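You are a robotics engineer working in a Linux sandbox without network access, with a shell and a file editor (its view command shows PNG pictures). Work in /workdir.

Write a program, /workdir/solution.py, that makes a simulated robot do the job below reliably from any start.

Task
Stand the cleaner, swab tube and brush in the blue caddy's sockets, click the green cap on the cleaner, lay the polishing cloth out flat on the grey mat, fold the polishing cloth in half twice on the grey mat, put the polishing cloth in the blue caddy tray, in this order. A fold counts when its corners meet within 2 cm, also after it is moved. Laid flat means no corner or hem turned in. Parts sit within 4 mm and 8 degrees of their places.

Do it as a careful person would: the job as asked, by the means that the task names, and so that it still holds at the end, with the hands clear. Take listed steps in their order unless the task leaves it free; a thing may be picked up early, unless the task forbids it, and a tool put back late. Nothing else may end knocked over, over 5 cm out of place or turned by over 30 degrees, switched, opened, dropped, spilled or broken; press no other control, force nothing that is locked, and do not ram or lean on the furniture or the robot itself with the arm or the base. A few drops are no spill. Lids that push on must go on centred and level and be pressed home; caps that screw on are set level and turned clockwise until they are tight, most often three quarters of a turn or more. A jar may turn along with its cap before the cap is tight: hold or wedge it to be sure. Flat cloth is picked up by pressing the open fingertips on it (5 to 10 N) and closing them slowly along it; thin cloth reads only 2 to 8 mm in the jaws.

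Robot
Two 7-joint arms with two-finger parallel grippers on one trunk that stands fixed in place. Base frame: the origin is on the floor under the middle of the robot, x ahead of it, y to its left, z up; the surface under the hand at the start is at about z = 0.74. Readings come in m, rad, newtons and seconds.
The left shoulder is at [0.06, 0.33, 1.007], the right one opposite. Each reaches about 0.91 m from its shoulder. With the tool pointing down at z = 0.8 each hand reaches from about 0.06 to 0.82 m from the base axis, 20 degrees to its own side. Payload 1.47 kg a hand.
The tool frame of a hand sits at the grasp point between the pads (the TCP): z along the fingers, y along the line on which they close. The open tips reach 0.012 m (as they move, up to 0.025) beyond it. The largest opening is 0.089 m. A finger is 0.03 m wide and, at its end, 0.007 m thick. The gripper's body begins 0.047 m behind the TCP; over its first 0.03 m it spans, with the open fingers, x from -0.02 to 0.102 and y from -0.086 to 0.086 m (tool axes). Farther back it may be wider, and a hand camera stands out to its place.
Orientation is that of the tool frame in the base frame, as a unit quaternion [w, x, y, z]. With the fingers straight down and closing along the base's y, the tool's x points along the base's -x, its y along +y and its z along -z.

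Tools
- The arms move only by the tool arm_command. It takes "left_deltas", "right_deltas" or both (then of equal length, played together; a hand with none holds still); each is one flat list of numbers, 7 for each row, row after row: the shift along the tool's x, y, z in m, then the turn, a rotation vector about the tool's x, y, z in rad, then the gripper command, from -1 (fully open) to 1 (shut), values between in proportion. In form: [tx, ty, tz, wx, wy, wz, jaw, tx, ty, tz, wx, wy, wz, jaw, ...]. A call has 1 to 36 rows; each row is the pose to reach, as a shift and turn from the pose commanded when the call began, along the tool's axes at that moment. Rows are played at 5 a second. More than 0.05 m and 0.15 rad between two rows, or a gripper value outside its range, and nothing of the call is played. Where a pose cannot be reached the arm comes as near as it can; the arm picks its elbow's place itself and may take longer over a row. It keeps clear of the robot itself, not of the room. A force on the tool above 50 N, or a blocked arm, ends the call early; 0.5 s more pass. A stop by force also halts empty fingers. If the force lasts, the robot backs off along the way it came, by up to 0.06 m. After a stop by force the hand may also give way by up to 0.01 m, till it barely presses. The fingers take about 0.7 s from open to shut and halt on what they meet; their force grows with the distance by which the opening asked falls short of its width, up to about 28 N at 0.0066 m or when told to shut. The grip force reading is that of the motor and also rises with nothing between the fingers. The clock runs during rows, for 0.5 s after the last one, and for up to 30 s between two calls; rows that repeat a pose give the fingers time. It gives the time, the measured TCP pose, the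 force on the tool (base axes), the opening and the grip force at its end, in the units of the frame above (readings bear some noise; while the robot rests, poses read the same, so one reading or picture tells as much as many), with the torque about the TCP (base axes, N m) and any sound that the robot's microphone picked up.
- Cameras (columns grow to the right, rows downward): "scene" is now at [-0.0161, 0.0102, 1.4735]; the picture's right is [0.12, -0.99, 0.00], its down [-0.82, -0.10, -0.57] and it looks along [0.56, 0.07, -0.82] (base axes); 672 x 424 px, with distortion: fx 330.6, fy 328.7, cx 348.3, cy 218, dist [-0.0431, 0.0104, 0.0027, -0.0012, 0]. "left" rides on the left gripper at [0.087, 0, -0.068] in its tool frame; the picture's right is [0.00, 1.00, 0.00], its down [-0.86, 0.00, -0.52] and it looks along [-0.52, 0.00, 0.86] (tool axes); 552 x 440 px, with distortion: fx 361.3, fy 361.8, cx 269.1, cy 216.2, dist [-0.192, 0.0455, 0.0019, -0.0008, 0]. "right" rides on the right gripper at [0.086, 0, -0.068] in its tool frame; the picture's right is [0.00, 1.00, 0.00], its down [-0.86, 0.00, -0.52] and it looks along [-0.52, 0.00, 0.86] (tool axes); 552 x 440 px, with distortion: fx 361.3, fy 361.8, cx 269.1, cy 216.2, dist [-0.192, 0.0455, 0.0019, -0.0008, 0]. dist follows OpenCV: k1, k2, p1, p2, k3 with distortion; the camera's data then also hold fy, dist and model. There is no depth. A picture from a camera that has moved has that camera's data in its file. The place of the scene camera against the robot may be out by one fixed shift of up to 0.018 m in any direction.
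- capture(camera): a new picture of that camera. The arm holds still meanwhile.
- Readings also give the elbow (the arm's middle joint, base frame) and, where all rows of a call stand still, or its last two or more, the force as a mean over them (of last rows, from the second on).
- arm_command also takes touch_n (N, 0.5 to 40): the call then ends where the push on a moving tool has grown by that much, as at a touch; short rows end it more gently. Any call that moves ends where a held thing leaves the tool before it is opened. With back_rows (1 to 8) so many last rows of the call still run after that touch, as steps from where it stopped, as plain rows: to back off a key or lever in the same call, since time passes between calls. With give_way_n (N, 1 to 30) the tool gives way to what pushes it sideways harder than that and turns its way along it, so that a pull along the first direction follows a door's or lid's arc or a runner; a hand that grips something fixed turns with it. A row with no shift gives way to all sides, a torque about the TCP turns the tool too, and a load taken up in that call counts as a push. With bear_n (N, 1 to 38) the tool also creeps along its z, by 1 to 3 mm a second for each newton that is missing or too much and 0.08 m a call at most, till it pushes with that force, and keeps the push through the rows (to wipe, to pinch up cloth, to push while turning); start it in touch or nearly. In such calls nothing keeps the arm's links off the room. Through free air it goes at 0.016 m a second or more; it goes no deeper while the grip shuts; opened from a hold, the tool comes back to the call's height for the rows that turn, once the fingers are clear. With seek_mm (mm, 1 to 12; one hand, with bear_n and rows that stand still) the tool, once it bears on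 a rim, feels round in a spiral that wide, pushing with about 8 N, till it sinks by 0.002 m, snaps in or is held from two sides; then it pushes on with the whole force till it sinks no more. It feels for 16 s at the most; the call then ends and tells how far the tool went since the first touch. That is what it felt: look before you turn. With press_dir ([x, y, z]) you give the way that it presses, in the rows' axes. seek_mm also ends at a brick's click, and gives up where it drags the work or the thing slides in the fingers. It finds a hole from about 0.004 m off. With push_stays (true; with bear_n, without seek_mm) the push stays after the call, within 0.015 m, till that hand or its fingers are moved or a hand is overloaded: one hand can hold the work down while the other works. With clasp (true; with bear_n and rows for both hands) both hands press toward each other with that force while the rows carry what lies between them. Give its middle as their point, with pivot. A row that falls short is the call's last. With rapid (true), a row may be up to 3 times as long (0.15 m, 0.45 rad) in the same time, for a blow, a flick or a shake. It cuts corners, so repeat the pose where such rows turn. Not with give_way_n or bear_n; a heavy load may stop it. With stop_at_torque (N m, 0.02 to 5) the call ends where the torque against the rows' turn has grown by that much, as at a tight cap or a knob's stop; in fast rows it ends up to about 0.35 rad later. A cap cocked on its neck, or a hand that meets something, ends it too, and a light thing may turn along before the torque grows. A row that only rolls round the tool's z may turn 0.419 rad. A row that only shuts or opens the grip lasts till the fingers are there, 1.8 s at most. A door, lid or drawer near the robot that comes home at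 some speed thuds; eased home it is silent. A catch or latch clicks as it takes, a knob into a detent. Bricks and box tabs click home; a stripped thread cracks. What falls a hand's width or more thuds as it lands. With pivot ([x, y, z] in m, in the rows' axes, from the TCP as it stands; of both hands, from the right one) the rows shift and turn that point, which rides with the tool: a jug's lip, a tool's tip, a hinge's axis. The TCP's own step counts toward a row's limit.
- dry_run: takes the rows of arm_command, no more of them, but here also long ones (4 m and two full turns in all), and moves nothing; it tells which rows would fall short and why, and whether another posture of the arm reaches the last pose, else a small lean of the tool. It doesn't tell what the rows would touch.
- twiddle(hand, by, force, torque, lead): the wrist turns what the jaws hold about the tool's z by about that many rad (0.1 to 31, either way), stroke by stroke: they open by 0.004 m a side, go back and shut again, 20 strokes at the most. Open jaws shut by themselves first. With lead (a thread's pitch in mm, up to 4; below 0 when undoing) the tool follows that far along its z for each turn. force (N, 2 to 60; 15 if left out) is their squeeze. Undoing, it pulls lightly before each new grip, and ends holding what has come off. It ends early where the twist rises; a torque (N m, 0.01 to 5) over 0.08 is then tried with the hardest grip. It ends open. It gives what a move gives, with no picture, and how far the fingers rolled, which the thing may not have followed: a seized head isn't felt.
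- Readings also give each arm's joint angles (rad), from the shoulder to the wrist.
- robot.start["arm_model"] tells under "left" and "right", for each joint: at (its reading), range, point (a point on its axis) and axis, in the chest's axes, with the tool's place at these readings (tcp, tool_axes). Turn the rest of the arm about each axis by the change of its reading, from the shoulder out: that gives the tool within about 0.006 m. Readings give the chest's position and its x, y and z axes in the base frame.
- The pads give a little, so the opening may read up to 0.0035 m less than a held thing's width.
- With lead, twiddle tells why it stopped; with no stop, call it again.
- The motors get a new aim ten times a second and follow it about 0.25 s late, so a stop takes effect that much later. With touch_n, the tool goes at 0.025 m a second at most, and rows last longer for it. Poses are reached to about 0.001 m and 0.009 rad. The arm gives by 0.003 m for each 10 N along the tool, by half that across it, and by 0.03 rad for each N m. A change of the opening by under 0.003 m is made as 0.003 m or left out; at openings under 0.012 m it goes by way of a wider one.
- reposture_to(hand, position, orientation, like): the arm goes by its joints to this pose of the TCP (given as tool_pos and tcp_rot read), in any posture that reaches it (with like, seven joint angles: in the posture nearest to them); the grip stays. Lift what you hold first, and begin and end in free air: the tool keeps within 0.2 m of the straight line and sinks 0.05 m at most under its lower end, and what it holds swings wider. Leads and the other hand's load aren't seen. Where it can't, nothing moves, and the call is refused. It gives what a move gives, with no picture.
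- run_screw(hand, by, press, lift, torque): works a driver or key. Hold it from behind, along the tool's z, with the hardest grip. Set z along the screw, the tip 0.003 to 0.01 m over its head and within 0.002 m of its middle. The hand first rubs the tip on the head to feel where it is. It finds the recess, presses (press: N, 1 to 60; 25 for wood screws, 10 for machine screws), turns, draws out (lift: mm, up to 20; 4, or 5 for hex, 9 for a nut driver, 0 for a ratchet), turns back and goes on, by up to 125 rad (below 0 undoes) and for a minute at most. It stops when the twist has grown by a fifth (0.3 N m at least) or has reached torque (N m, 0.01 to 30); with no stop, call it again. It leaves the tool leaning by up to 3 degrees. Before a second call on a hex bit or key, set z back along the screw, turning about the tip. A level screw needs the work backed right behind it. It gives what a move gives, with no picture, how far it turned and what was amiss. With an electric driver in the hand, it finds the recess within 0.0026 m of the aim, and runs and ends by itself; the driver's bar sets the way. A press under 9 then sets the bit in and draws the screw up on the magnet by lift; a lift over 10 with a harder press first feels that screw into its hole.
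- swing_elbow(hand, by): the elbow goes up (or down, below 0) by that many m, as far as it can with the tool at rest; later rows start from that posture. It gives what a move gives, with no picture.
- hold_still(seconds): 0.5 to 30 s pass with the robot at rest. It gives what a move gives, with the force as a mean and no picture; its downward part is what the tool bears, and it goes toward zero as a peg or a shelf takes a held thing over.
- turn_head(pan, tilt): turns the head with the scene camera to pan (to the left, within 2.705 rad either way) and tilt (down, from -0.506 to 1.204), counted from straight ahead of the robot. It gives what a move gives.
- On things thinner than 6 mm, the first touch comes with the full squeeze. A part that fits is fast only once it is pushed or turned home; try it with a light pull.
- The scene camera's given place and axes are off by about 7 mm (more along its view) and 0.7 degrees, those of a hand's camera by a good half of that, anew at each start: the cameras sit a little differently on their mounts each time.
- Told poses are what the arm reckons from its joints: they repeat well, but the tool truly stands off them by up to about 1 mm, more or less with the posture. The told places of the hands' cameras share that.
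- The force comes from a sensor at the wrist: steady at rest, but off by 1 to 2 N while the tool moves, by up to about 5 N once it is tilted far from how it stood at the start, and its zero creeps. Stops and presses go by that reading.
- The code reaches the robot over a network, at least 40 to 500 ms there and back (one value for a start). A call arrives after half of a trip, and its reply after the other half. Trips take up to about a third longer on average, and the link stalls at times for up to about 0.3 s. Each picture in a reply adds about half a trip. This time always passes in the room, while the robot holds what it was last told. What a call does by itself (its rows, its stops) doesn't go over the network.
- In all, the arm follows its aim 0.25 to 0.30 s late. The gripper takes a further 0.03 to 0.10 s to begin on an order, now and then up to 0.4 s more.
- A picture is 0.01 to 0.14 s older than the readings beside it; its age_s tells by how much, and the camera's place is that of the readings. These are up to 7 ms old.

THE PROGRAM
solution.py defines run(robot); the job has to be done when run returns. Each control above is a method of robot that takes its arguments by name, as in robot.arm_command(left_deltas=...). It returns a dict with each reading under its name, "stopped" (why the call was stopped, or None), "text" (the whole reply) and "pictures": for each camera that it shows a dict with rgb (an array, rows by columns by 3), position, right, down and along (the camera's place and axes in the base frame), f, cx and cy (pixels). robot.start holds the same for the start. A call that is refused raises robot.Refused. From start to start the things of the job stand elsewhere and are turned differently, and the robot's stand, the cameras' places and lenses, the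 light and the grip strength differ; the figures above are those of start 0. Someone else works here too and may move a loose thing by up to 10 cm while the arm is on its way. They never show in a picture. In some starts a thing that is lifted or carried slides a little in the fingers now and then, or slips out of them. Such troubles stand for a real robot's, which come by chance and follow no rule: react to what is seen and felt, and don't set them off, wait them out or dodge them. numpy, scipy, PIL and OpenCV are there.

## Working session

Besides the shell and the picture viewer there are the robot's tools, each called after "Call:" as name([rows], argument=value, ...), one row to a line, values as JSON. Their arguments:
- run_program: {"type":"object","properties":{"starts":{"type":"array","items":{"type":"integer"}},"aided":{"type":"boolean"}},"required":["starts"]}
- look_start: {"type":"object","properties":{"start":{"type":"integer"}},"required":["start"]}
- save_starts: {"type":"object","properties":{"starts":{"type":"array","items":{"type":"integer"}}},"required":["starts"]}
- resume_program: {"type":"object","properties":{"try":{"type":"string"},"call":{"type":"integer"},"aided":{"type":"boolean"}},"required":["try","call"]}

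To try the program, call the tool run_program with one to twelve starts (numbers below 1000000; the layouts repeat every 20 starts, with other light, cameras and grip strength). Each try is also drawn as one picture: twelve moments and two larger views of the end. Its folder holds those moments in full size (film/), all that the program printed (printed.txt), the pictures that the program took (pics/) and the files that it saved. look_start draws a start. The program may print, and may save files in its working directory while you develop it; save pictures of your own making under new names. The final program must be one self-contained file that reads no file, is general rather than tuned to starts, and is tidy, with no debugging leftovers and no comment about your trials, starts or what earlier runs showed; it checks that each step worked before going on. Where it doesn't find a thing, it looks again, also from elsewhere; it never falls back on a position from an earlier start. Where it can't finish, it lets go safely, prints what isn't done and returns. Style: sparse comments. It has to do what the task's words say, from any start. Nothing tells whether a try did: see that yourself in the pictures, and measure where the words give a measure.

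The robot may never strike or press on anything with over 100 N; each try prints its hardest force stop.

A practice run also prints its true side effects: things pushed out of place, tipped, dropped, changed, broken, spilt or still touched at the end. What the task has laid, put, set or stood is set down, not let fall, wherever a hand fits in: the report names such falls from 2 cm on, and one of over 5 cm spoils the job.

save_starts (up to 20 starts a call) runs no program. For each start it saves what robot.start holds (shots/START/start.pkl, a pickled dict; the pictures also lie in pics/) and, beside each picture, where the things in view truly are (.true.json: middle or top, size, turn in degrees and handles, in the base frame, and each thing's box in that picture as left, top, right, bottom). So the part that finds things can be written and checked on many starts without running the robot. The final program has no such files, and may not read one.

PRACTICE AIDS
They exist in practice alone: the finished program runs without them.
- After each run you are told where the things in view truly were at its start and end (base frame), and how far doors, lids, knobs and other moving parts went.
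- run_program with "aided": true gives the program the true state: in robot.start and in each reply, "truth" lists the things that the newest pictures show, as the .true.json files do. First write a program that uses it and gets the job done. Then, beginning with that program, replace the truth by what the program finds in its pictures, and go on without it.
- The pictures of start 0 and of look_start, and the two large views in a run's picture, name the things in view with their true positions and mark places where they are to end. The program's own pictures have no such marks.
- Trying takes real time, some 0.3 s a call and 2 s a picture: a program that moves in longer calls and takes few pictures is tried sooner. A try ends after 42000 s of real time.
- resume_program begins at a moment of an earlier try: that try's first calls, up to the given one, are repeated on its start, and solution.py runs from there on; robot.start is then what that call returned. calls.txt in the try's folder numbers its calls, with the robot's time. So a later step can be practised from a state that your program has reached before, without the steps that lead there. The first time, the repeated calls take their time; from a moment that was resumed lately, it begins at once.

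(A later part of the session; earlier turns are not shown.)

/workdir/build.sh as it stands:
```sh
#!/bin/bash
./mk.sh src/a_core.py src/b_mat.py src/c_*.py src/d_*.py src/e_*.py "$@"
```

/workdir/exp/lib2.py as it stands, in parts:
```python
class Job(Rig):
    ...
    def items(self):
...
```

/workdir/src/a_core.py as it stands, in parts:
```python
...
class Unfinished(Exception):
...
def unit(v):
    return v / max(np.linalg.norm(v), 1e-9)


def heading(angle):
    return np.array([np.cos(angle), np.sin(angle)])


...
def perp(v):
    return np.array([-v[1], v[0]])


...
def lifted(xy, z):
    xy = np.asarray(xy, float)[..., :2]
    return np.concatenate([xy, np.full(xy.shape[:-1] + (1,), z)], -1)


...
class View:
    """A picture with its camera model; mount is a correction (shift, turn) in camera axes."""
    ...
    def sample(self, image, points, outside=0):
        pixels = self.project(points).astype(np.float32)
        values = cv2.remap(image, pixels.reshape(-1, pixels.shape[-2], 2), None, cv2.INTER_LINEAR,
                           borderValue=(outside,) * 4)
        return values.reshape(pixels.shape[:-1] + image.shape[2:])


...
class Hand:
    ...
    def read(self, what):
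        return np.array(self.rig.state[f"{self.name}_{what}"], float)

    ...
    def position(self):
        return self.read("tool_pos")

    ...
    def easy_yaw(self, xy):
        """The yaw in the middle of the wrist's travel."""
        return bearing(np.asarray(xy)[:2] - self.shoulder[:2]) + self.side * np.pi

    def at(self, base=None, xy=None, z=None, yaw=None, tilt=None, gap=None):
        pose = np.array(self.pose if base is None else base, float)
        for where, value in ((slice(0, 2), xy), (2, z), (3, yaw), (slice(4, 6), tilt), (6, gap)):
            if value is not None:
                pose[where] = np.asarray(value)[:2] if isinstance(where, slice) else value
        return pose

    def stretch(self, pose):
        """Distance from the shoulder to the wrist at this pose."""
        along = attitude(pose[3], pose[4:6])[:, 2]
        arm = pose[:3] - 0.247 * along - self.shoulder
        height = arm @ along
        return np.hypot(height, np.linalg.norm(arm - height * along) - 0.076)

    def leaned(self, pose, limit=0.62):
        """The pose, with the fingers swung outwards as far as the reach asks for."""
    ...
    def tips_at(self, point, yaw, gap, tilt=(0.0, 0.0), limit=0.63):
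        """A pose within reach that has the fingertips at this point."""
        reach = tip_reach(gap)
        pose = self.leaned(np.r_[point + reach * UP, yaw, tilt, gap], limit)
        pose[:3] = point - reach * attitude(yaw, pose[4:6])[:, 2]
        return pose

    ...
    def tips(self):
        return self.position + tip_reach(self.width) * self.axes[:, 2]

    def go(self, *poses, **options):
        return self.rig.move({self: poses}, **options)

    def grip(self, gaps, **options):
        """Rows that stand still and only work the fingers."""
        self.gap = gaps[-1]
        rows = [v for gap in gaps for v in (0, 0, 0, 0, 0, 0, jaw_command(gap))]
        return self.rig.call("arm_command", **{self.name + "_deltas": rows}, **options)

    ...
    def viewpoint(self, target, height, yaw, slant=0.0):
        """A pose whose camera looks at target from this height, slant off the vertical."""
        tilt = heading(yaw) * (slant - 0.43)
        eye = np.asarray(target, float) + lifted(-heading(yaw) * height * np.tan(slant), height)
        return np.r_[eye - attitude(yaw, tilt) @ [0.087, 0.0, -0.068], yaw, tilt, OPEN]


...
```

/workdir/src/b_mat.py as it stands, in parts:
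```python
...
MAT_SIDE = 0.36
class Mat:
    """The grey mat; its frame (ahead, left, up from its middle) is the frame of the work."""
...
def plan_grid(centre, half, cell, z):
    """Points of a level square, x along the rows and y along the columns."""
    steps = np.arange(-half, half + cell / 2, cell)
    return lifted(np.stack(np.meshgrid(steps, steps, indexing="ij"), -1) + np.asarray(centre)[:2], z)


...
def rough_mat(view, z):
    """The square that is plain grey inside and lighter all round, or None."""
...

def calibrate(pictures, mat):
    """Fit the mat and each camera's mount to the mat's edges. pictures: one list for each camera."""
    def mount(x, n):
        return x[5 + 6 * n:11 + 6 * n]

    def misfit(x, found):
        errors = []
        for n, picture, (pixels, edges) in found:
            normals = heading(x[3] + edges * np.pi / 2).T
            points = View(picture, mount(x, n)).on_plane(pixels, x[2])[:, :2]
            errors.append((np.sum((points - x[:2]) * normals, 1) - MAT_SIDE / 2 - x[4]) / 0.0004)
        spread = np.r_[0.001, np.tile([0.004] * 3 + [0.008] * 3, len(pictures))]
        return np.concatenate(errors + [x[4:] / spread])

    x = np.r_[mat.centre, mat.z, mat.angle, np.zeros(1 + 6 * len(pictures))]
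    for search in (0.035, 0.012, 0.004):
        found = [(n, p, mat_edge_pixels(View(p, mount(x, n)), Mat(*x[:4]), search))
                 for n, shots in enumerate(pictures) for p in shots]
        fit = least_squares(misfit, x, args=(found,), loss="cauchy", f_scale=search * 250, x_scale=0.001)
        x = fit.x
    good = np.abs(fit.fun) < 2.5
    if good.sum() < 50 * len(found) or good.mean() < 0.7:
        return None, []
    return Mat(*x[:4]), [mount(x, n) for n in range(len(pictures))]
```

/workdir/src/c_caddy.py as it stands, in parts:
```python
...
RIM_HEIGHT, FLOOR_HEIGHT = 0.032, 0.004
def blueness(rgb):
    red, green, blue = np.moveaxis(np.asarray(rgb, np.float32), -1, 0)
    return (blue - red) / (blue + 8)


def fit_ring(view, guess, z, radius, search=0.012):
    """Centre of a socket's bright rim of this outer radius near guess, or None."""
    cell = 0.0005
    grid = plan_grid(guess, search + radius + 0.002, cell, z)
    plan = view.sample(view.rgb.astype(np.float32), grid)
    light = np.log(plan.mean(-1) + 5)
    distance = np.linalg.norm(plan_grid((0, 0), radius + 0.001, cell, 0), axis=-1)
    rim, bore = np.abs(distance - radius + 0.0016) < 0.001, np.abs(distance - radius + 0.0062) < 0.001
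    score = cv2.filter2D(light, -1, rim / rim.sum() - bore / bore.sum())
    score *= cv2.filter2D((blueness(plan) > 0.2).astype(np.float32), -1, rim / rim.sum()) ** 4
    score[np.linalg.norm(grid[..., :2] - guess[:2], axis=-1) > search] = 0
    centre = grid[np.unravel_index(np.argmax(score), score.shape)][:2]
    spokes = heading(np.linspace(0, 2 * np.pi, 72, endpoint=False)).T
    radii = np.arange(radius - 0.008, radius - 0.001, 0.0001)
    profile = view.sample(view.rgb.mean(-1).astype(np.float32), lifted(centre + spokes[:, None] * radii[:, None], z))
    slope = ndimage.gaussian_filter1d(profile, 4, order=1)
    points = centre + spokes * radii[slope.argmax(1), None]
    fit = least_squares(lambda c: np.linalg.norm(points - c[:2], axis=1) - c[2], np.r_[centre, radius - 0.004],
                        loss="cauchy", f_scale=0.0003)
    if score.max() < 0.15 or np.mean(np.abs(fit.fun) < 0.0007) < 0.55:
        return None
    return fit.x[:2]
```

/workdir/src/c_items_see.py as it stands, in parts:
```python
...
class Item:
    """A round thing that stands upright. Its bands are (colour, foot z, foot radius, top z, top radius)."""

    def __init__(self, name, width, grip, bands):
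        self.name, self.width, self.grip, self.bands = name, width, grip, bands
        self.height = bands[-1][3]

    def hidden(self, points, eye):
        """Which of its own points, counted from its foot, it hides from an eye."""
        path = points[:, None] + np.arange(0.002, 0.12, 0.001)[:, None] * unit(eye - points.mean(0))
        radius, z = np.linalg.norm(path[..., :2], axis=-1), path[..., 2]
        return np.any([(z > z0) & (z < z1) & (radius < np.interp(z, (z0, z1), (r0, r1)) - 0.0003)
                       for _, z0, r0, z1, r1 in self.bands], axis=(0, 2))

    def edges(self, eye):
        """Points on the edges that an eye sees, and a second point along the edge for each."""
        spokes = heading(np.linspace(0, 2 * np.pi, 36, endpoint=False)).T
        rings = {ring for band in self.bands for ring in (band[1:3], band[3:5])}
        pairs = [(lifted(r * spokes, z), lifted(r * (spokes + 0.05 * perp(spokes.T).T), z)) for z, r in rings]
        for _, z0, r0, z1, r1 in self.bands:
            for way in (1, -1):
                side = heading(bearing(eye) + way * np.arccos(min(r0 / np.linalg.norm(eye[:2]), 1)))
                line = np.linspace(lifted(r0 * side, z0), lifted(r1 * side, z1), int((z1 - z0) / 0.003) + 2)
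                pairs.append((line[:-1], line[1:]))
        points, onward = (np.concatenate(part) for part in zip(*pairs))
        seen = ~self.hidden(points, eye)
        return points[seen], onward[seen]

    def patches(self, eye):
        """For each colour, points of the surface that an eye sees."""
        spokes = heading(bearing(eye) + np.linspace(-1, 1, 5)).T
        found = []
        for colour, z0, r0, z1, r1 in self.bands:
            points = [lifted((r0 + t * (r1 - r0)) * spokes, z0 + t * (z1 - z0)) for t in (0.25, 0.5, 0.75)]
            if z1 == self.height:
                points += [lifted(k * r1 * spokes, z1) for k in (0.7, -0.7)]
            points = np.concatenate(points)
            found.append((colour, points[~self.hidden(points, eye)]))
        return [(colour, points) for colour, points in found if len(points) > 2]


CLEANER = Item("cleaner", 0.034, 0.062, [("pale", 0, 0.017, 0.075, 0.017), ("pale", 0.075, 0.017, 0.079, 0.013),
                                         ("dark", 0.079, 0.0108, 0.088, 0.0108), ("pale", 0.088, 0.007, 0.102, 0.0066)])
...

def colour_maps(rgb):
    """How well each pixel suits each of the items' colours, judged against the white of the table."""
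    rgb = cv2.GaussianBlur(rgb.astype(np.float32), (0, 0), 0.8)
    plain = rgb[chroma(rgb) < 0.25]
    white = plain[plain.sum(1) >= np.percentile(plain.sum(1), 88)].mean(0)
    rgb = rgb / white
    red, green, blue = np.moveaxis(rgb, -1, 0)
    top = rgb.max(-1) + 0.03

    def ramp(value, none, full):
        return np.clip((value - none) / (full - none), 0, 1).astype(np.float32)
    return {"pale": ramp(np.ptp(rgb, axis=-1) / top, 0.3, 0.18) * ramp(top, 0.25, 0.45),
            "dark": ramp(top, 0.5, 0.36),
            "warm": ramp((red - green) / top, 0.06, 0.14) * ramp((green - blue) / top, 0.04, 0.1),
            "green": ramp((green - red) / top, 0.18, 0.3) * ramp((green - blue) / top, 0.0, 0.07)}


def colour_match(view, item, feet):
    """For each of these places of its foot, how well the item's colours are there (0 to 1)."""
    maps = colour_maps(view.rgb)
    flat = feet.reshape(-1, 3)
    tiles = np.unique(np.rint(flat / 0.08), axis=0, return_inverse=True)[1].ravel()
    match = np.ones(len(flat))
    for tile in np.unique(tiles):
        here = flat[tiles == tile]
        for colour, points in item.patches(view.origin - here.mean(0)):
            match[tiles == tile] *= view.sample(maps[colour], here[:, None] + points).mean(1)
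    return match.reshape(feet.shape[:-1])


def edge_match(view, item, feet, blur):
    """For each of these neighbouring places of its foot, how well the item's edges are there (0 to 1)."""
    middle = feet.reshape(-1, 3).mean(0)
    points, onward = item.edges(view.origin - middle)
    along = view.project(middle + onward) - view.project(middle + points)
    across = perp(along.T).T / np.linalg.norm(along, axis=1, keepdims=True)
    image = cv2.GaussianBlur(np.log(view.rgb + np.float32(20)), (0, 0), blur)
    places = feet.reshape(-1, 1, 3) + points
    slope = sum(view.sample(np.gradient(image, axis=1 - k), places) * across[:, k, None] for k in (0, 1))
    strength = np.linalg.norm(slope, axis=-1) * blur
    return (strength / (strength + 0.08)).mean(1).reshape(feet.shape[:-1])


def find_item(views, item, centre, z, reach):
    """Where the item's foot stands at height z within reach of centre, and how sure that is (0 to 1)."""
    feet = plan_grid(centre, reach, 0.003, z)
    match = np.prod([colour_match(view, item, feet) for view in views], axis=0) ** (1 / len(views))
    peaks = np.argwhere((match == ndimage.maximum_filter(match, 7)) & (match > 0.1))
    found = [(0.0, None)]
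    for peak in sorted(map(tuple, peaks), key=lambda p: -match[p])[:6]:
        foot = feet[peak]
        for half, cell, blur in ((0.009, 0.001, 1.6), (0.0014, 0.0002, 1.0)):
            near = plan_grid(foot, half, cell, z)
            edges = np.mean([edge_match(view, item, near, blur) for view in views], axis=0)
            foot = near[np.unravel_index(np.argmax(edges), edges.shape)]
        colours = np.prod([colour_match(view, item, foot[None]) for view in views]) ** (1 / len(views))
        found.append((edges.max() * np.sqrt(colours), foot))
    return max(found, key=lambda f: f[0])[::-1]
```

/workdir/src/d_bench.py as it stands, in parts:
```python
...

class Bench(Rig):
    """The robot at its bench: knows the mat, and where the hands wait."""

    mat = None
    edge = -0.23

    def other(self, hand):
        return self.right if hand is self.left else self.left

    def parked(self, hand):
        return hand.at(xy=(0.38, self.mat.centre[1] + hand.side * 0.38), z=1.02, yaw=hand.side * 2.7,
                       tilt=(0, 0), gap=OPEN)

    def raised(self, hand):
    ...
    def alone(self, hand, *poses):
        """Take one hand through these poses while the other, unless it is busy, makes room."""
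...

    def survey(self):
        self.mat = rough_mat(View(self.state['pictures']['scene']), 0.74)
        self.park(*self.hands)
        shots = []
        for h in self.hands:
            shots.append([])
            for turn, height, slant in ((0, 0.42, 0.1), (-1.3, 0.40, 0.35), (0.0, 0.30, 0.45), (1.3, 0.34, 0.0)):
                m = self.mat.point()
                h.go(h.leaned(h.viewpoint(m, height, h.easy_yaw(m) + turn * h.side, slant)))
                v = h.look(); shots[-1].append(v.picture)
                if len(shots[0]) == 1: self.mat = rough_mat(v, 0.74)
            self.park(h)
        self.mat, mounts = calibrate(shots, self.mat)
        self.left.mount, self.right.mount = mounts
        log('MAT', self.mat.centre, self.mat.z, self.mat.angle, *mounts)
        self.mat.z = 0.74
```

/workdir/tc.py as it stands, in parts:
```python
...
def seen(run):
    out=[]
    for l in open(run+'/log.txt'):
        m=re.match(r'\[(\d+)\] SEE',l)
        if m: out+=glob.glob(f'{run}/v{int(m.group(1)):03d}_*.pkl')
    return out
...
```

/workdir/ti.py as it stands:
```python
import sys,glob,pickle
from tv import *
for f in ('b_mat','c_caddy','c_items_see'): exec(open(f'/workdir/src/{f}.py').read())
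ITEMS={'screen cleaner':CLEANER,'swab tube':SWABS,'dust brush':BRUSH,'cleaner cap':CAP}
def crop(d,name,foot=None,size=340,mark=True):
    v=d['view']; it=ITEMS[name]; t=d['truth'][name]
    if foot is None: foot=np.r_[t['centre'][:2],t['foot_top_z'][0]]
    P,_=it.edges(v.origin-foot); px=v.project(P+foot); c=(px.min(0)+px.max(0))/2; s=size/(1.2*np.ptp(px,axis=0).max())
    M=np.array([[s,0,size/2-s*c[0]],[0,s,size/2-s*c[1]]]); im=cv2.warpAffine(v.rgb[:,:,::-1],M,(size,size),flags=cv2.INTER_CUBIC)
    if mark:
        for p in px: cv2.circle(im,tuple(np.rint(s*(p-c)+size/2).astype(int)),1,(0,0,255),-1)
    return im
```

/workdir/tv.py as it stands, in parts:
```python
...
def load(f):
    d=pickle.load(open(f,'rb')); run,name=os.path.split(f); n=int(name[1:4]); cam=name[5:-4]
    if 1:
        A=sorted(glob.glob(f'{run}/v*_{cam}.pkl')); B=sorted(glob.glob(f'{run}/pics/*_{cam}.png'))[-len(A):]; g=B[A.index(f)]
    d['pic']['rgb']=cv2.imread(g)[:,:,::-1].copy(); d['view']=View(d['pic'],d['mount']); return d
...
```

```bash
cd /workdir && python - <<'E'
s=open('src/c_caddy.py').read()
s=s.replace('''def fit_ring(''','''class Caddy:
    """A tray with a row of sockets along its far side."""

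    SIZE = np.array([0.256, 0.2])

    def __init__(self, centre, angle):
        self.centre, self.angle = centre, angle
        self.tray = self.point(-0.028, 0.0)

    def point(self, ahead, left):
        return self.centre + ahead * heading(self.angle) + left * perp(heading(self.angle))

    def socket(self, item):
        return self.point(0.1, item.socket[0])


def find_caddy(view, guess, z):
    """The blue rectangle of the caddy's size near guess, or None."""
    cell, best = 0.002, (0.0, None)
    grid = plan_grid(guess, 0.34, cell, z + 0.014)
    blue = np.clip((view.sample(blueness(view.rgb), grid) - 0.15) / 0.12, 0, 1)
    spots = plan_grid((0, 0), 0.19, cell, 0)[..., :2]
    for angle in np.radians(np.arange(-30, 31, 1.5)):
        outside = (np.abs(spots @ np.array([heading(angle), perp(heading(angle))]).T) - Caddy.SIZE / 2).max(-1)
        inner, rim, outer = outside < 0, np.abs(outside + 0.006) < 0.006, np.abs(outside - 0.006) < 0.006
        score = cv2.filter2D(blue, -1, (inner / inner.sum() + rim / rim.sum()) / 2 - outer / outer.sum(),
                             borderType=cv2.BORDER_CONSTANT)
        where = np.unravel_index(np.argmax(score), score.shape)
        if score[where] > best[0]:
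            best = (score[where], Caddy(grid[where][:2], angle))
    return best[1] if best[0] > 0.6 else None


def fit_ring(''')
open('src/c_caddy.py','w').write(s)

s=open('src/c_items_see.py').read()
s=s.replace('''    """A round thing that stands upright. Its bands are (colour, foot z, foot radius, top z, top radius)."""

    def __init__(self, name, width, grip, bands):
        self.name, self.width, self.grip, self.bands = name, width, grip, bands
        self.height = bands[-1][3]
''','''    """A round thing that stands upright, gripped at height grip.

    Its bands are (colour, lower z, lower radius, upper z, upper radius); its socket is
    (place to the left of the caddy's middle, outer radius).
    """

    def __init__(self, name, grip, socket, *bands):
        self.name, self.grip, self.socket, self.bands = name, grip, socket, bands
        self.width, self.height = 2 * bands[0][4], bands[-1][3]
''')
s=s.replace('''    def edges(self, eye):
        """Points on the edges that an eye sees, and a second point along the edge for each."""''','''    def edges(self, eye, below):
        """Points on the edges that an eye sees, and a second point along the edge for each."""''')
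s=s.replace("seen = ~self.hidden(points, eye)\n","seen = ~self.hidden(points, eye) & (points[:, 2] < below)\n")
s=s.replace('''    def patches(self, eye):
        """For each colour, points of the surface that an eye sees."""''','''    def patches(self, eye, below):
        """For each band, its colour and the points of it that an eye sees."""''')
s=s.replace('''            found.append((colour, points[~self.hidden(points, eye)]))
        return [(colour, points) for colour, points in found if len(points) > 2]
''','''            if z0 < below:
                found.append((colour, points[~self.hidden(points, eye) & (points[:, 2] < below)]))
        return found
''')
i=s.index('CLEANER ='); j=s.index('def colour_maps')
s=s[:i]+'''CLEANER = Item("cleaner", 0.062, (0.0665, 0.0222),
               ("pale", 0, 0.017, 0.075, 0.017), ("pale", 0.075, 0.017, 0.079, 0.013),
               ("dark", 0.079, 0.0108, 0.088, 0.0108), ("pale", 0.088, 0.007, 0.102, 0.0066))
SWABS = Item("swab tube", 0.06, (-0.002, 0.0188),
             ("warm", 0, 0.0138, 0.066, 0.0138), ("pale", 0.066, 0.0137, 0.0775, 0.0135))
BRUSH = Item("brush", 0.06, (-0.0645, 0.0158),
             ("warm", 0, 0.0106, 0.058, 0.0108), ("pale", 0.061, 0.0085, 0.075, 0.0085),
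             ("dark", 0.075, 0.0085, 0.092, 0.0115), ("dark", 0.092, 0.0115, 0.1, 0.0098))
CAP = Item("cap", 0.031, CLEANER.socket,
           ("green", 0, 0.0144, 0.027, 0.0145), ("green", 0.027, 0.0145, 0.029, 0.0136))


'''+s[j:]
s=s.replace("def colour_match(view, item, feet):","def colour_match(view, item, feet, below):")
s=s.replace('''item.patches(view.origin - here.mean(0)):
            match[tiles == tile] *= view.sample(maps[colour], here[:, None] + points).mean(1)''','''item.patches(view.origin - here.mean(0), below):
            match[tiles == tile] *= view.sample(maps[colour], here[:, None] + points).mean(1) if len(points) > 2 else 0.4''')
s=s.replace("def edge_match(view, item, feet, blur):","def edge_match(view, item, feet, below, blur):").replace("item.edges(view.origin - middle)","item.edges(view.origin - middle, below)")
s=s.replace('''def find_item(views, item, centre, z, reach):
    """Where the item's foot stands at height z within reach of centre, and how sure that is (0 to 1)."""''','''def find_item(views, item, centre, z, reach, below=1.0):
    """The item's foot at height z within reach of centre, or None. Only its part below this height counts."""''')
s=s.replace("colour_match(view, item, feet) for","colour_match(view, item, feet, below) for").replace("edge_match(view, item, near, blur)","edge_match(view, item, near, below, blur)").replace("colour_match(view, item, foot[None])","colour_match(view, item, foot[None], below)")
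s=s.replace("    return max(found, key=lambda f: f[0])[::-1]\n","    score, foot = max(found, key=lambda f: f[0])\n    log('FIND', item.name, len(views), reach, below, round(float(score), 2), foot, true_foot(item, foot))\n    return foot if score > 0.24 else None\n")
open('src/c_items_see.py','w').write(s)

s=open('src/b_mat.py').read()
s=s.replace('''def calibrate(pictures, mat):
    """Fit the mat and each camera's mount to the mat's edges. pictures: one list for each camera."""''','''def calibrate(pictures, mat):
    """Fit the mat, at its given height, and each camera's mount to the mat's edges. pictures: a list for each camera."""''')
s=s.replace("return np.concatenate(errors + [x[4:] / spread])","return np.concatenate(errors + [x[4:] / spread, [(x[2] - mat.z) / 0.00005]])")
s+='''

def table_edge(view, mat):
    """How far ahead of the mat's middle the table's near edge lies (below 0), or None."""
    aheads = -MAT_SIDE / 2 - np.arange(0.008, 0.16, 0.001)
    strips = view.sample(view.rgb, np.array([[mat.point(a, l) for a in aheads] for l in np.linspace(-0.1, 0.15, 11)]))
    light = np.median(strips.mean(-1), axis=0)
    dark = light < 0.6 * light[:6].mean()
    return aheads[np.argmax(dark)] if dark.any() and light[np.argmax(dark) + 2:][:1].sum() > 0 else None
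'''
open('src/b_mat.py','w').write(s)

s=open('src/d_bench.py').read()
i=s.index('    def survey')
s=s[:i].replace("    mat = None\n    edge = -0.23\n","    mat = edge = None\n")+'''    def picture(self, hand, aim, height, yaw, slant):
        self.alone(hand, hand.leaned(hand.viewpoint(lifted(aim, self.mat.z), height, yaw, slant)))
        return hand.look()

    def find_mat(self):
        self.mat = rough_mat(View(self.state["pictures"]["scene"]), ROUGH_HEIGHT)
        if not self.mat:
            self.mat = Mat(0.55, 0.0, ROUGH_HEIGHT, 0.0)
        for ahead, left in ((0, 0), (0, 0.15), (0, -0.15), (-0.1, 0), (0.1, 0)):
            aim = self.mat.point(ahead, left)
            found = rough_mat(self.picture(self.left, aim, 0.42, np.pi, 0.1), ROUGH_HEIGHT)
            if found:
                return found
        raise Unfinished("the grey mat is not in sight")

    def feel_table(self):
        hand = self.right
        pose = hand.tips_at(self.mat.point(-0.02, -0.05, 0.02), -np.pi, 0.0)
        self.alone(hand, hand.at(pose, z=pose[2] + 0.12), pose)
        if not hand.go(hand.at(pose, z=pose[2] - 0.04), step=0.002, touch_n=3):
            raise Unfinished("the table is not where it should be")
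        return hand.tips[2]

    def survey(self):
        """Find the mat and the table's near edge, and calibrate both hand cameras on the mat."""
        self.mat = self.find_mat()
        self.mat.z = self.feel_table(); log('TOUCH', self.mat.z)
        shots = [[], []]
        for offset in (0.0, 0.5, -0.5):
            for hand, pictures in zip(self.hands[::-1], shots[::-1]):
                for turn, height, slant in ((-1.3, 0.4, 0.35), (0, 0.42, 0.1), (0, 0.28, 0.45), (1.3, 0.34, 0.0)):
                    yaw = hand.easy_yaw(self.mat.centre) + (turn + offset) * hand.side
                    pictures.append(self.picture(hand, self.mat.centre, height, yaw, slant).picture)
            mat, mounts = calibrate(shots, self.mat)
            edges = [table_edge(View(p, m), mat) for pictures, m in zip(shots, mounts) for p in pictures]
            if any(edges):
                self.mat, (self.left.mount, self.right.mount) = mat, mounts
                self.edge = np.median([e for e in edges if e])
                log('MAT', self.mat.centre, self.mat.z, self.mat.angle, *mounts, self.edge, edges)
                return
        raise Unfinished("the edges of the grey mat and of the table are not clear")
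'''
s=s.replace("class Bench(Rig):","ROUGH_HEIGHT = 0.74\n\n\nclass Bench(Rig):")
open('src/d_bench.py','w').write(s)
E
cat > src/d_items.py <<'E'


# ---------------------------------------------------------------- the items

CAP_SEAT = 0.078
CARRY = 0.125


class Packing:
    """Stands the items in the caddy with the right hand, and caps the cleaner."""

    def __init__(self, bench):
        self.bench, self.hand, self.mat = bench, bench.right, bench.mat
        self.floor = self.mat.z + FLOOR_HEIGHT
        self.caddy = Caddy(self.mat.point(0.0, -0.3)[:2], self.mat.angle)
        self.loose = {}

    def find_caddy(self):
        for shift, turn in (((0, 0), 0), ((0, 0), 0.7), ((0, 0.15), 0), ((-0.1, 0), -0.7), ((0, 0.3), 0)):
            aim = self.caddy.centre + shift
            caddy = find_caddy(self.bench.picture(self.hand, aim, 0.42, turn - np.pi, 0.1), aim, self.mat.z)
            if caddy:
                self.caddy = caddy; log('CADDY', caddy.centre, caddy.angle, TRUTH.get('cleaning caddy', {}).get('centre'))
                return caddy
        raise Unfinished("the blue caddy is not in sight")

    def search(self, item, others):
        """Look for the loose items from two sides, further afield while this one is missing."""
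        for ahead, left, turn in ((-0.18, 0.02, 0), (-0.18, 0.02, 0.5), (-0.15, 0.25, 0), (-0.05, 0, 0), (0, 0.3, 0)):
            aim = self.caddy.point(ahead, left)
            views = [self.bench.picture(self.hand, aim, 0.33, turn + side - np.pi, 0.55) for side in (-0.45, 0.45)]
            found = {each: find_item(views, each, aim, self.mat.z, 0.25) for each in (item, *others)}
            self.loose = {each: foot[:2] for each, foot in found.items() if foot is not None}
            if item in self.loose:
                return
        raise Unfinished(f"the {item.name} is not seen standing on the table")

    def placing(self, item):
        """Yaw at the socket, with the fingers clear of the neighbours, and the lean that the reach asks for."""
        yaw = self.caddy.angle - (np.pi if item.socket == CLEANER.socket else 1.5 * np.pi)
        pose = np.r_[self.caddy.socket(item), self.mat.z + (0.16 if item is CAP else 0.12), yaw, 0, 0, 0]
        for lean in np.arange(0, 0.41, 0.05):
            if self.hand.stretch(self.hand.at(pose, tilt=-lean * heading(yaw))) < 0.635:
                return yaw, lean
        return yaw, 0.0

    def picking_yaw(self, item, liked):
        """The yaw at which the fingers and the camera's view keep clear of what stands near."""
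        others = [xy for each, xy in self.loose.items() if each is not item]
        if item is CAP:
            others += [self.caddy.point(-0.115, left) for left in np.linspace(-0.09, 0.09, 13)]
        others = np.reshape(others + [(9, 9)], (-1, 2)) - self.loose[item]

        def room(yaw):
            ahead, aside = others @ heading(yaw), np.abs(others @ perp(heading(yaw)))
            fingers = np.hypot(np.maximum(np.abs(ahead) - 0.015, 0), np.maximum(aside - 0.05, 0)).min()
            sight = np.hypot(np.maximum(np.abs(ahead + 0.06) - 0.05, 0), aside).min()
            return min(fingers, 0.032) + 0.1 * min(fingers, 0.05) + 0.3 * min(sight, 0.035) - 0.0005 * abs(yaw - liked)
        return max(self.hand.easy_yaw(self.loose[item]) + np.linspace(-2.2, 2.2, 45), key=room)

    def holds(self, item):
        return -0.004 < self.hand.width - item.width < 0.002

    def rise(self):
        self.hand.go(self.hand.at(z=max(self.hand.position[2], self.mat.z + 0.17)))

    def pick(self, item):
        """One try at taking the item from where it was last seen. Returns how far its foot is under the TCP."""
        hand, (liked, lean) = self.hand, self.placing(item)
        yaw = self.picking_yaw(item, liked)
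        pose = hand.at(xy=self.loose[item], yaw=yaw, tilt=-lean * heading(yaw), gap=item.width + 0.025,
                       z=self.mat.z + max(item.height, 0.04) + 0.05)
        self.rise()
        hand.go(hand.at(pose, z=self.mat.z + 0.17), pose)
        foot = find_item([hand.look()], item, pose, self.mat.z, 0.012)
        if foot is None:
            return None
        hand.go(hand.at(pose, xy=foot))
        if hand.go(hand.at(pose, xy=foot, z=self.mat.z + item.grip), step=0.005, touch_n=3):
            return None
        foot = find_item([hand.look()], item, foot, self.mat.z, 0.012, 0.04)
        if foot is None or np.linalg.norm(foot[:2] - hand.position[:2]) > 0.008:
            return None
        hand.grip(item.width + np.array([0.014, 0.007, 0.002, -0.004, -0.02, -0.02]))
        drop = hand.position[2] - self.mat.z
        if self.holds(item):
            hand.go(hand.at(z=hand.position[2] + 0.015), step=0.008)
        if self.holds(item):
            hand.go(hand.at(z=self.mat.z + drop + CARRY))
        return drop if self.holds(item) else None

    def aim(self, item, drop):
        """Look at the held item's foot and at its place in one picture. Returns the pose that joins them."""
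        hand, (yaw, lean) = self.hand, self.placing(item)
        socket = self.caddy.socket(item)
        pose = hand.at(xy=socket, z=self.mat.z + drop + (0.15 if item is CAP else 0.11), yaw=yaw, tilt=-lean * heading(yaw))
        for back in (0.0, 0.02, 0.04):
            look = hand.at(pose, xy=socket - back * heading(self.caddy.angle))
            while hand.stretch(look) > 0.635:
                look[:2] -= 0.005 * heading(self.caddy.angle)
            if np.linalg.norm(hand.position[:2] - socket) > 0.08:
                hand.go(hand.at(look, xy=self.caddy.point(0.02, item.socket[0]), z=max(look[2], hand.position[2])))
            hand.go(look)
            if not self.holds(item):
                return None
            view = hand.look()
            foot = find_item([view], item, hand.position, hand.position[2] - drop, 0.009, 0.03)
            if item is CAP:
                place = find_item([view], CLEANER, socket, self.floor, 0.012)
            else:
                place = fit_ring(view, socket, self.mat.z + RIM_HEIGHT, item.socket[1])
            log('AIM', place, socket, foot, hand.position)
            if place is not None:
                return hand.at(pose, xy=place[:2] + (0 if foot is None else hand.position[:2] - foot[:2]))
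        return None

    def lower(self, pose, drop, rim, seat):
        """Let the held item's foot down past the height rim to seat, stepping aside from what it meets."""
        hand = self.hand
        for _ in range(8):
            hand.go(hand.at(pose, z=max(hand.position[2], rim + drop + 0.008)), hand.at(pose, z=rim + drop + 0.008))
            force, torque = hand.read("force"), hand.read("torque")
            hand.go(hand.at(pose, z=seat + drop - 0.004), step=0.004, touch_n=4)
            height = hand.position[2] - drop
            force, torque = hand.read("force") - force, hand.read("torque") - torque
            log('SEAT', height - seat, force, torque)
            if height < (rim + seat) / 2:
                return True
            # The wrench tells on which side of the item's foot the contact is.
            contact = perp(torque[:2]) - drop * force[:2]
            hand.go(hand.at(z=rim + drop + 0.008))
            pose = hand.at(pose, xy=pose[:2] - 0.0012 * unit(contact))
        return False

    def press_cap(self):
        """Press the held cap home; if that fails, press on its top with shut fingers."""
        hand = self.hand
        for force in (30, 38):
            if "snap" in hand.grip([0.0] * 14, bear_n=force)["text"]:
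                hand.go(hand.at(z=hand.position[2] + 0.003))
                return True
        return False

    def let_go(self, item):
        self.hand.grip([item.width + 0.012] * 3)
        self.rise()

    def is_placed(self, item):
        socket = self.caddy.socket(item)
        height = self.floor + (CAP_SEAT if item is CAP else 0)
        for turn in (0, 0.6):
            view = self.bench.picture(self.hand, socket, 0.3, self.caddy.angle + turn - np.pi, 0.4)
            if find_item([view], item, socket, height, 0.009) is not None:
                return True
        return False

    def place(self, item, others):
        for attempt in range(6):
            if attempt or item not in self.loose:
                self.search(item, others)
            drop = self.pick(item)
            if drop is None:
                self.let_go(item)
                continue
            pose = self.aim(item, drop)
            if pose is None:
                log('NO AIM'); raise Unfinished("no aim")
            if item is CAP:
                done = self.lower(pose, drop, self.floor + CLEANER.height, self.floor + CAP_SEAT) and self.press_cap()
                log('CAP', done, self.hand.position[2] - drop - self.floor)
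            else:
                done = self.lower(pose, drop, self.mat.z + RIM_HEIGHT, self.floor)
            if not done:
                log('NOT IN'); raise Unfinished("not in")
            self.let_go(item)
            log('PLACED', item.name, self.is_placed(item))
            del self.loose[item]
            return
        raise Unfinished(f"the {item.name} is not in its place")

    def pack(self):
        order = (CLEANER, SWABS, BRUSH, CAP)
        self.find_caddy()
        for k, item in enumerate(order):
            self.place(item, order[k + 1:])
E
cat >> src/z_dev.py <<'E'
_NAMES = {'cleaner': 'screen cleaner', 'swab tube': 'swab tube', 'brush': 'dust brush', 'cap': 'cleaner cap'}
def true_foot(item, foot):
    t = TRUTH.get(_NAMES[item.name])
    if not t: return ''
    p = np.r_[t['centre'][:2], t['foot_top_z'][0]]
    return 'true %s' % p if foot is None else 'err %s' % np.round(1000 * (foot - p), 1)
E
cat > exp/e18.py <<'E'
def run(robot):
    j = Bench(robot)
    try:
        j.survey(); p = Packing(j); p.pack(); p.find_caddy()
    except Exception:
        import traceback; log(traceback.format_exc())
E
sed -i 's/    P,_=it.edges(v.origin-foot)/    P,_=it.edges(v.origin-foot,1)/' ti.py; cat >> ti.py <<'E'
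TRUTH={}
def log(*a): print(*a)
def true_foot(i,f): return ''
E
./build.sh src/z_dev.py exp/e18.py; python - <<'E'
from ti import *
import time
for run in sorted(glob.glob('runs/019_start*'))[:12]:
    f=sorted(glob.glob(run+'/v0[0-9]*_right.pkl'))[0]; d=load(f); t=time.time(); c=find_caddy(d['view'],np.array([0.55,-0.2]),0.74)
    m=Mat(*d['truth']['grey mat']['top'],0)
    print(run,c and (np.round(1000*(c.centre-d['truth']['cleaning caddy']['centre'][:2])),round(c.angle,3)),round(time.time()-t,2),[table_edge(load(g)['view'],m) for g in sorted(glob.glob(run+'/v00*_left.pkl'))])
E
```

```text
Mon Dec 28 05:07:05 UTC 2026
runs/019_start0 None 0.29 [np.float64(-0.21900000000000003), np.float64(-0.21600000000000003), np.float64(-0.22100000000000003), np.float64(-0.22700000000000004)]
runs/019_start1 None 0.28 [np.float64(-0.21700000000000003), np.float64(-0.21800000000000003), np.float64(-0.21600000000000003), np.float64(-0.21600000000000003)]
runs/019_start10 None 0.29 [np.float64(-0.21500000000000002), np.float64(-0.21800000000000003), np.float64(-0.21300000000000002), np.float64(-0.21600000000000003)]
runs/019_start11 (array([-5., 11.]), np.float64(0.0)) 0.31 [np.float64(-0.21600000000000003), np.float64(-0.21900000000000003), np.float64(-0.21500000000000002), np.float64(-0.21500000000000002)]
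runs/019_start18 None 0.31 [np.float64(-0.22100000000000003), np.float64(-0.21700000000000003), np.float64(-0.22100000000000003), np.float64(-0.21900000000000003)]
runs/019_start3 None 0.32 [np.float64(-0.22000000000000003), np.float64(-0.22400000000000003), np.float64(-0.22100000000000003), np.float64(-0.22000000000000003)]
runs/019_start4 None 0.3 [np.float64(-0.22100000000000003), np.float64(-0.21900000000000003), np.float64(-0.22100000000000003), np.float64(-0.22100000000000003)]
runs/019_start5 None 0.31 [np.float64(-0.21800000000000003), np.float64(-0.22000000000000003), np.float64(-0.21700000000000003), np.float64(-0.21600000000000003)]
runs/019_start6 None 0.32 [np.float64(-0.22300000000000003), np.float64(-0.22300000000000003), np.float64(-0.22400000000000003), np.float64(-0.22600000000000003)]
runs/019_start7 None 0.32 [np.float64(-0.21500000000000002), np.float64(-0.21300000000000002), np.float64(-0.21300000000000002), np.float64(-0.21700000000000003)]
runs/019_start8 None 0.31 [np.float64(-0.21000000000000002), np.float64(-0.21400000000000002), np.float64(-0.20800000000000002), np.float64(-0.21800000000000003)]
runs/019_start9 None 0.3 [np.float64(-0.22800000000000004), np.float64(-0.22900000000000004), np.float64(-0.22900000000000004), np.float64(-0.22200000000000003)]
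```

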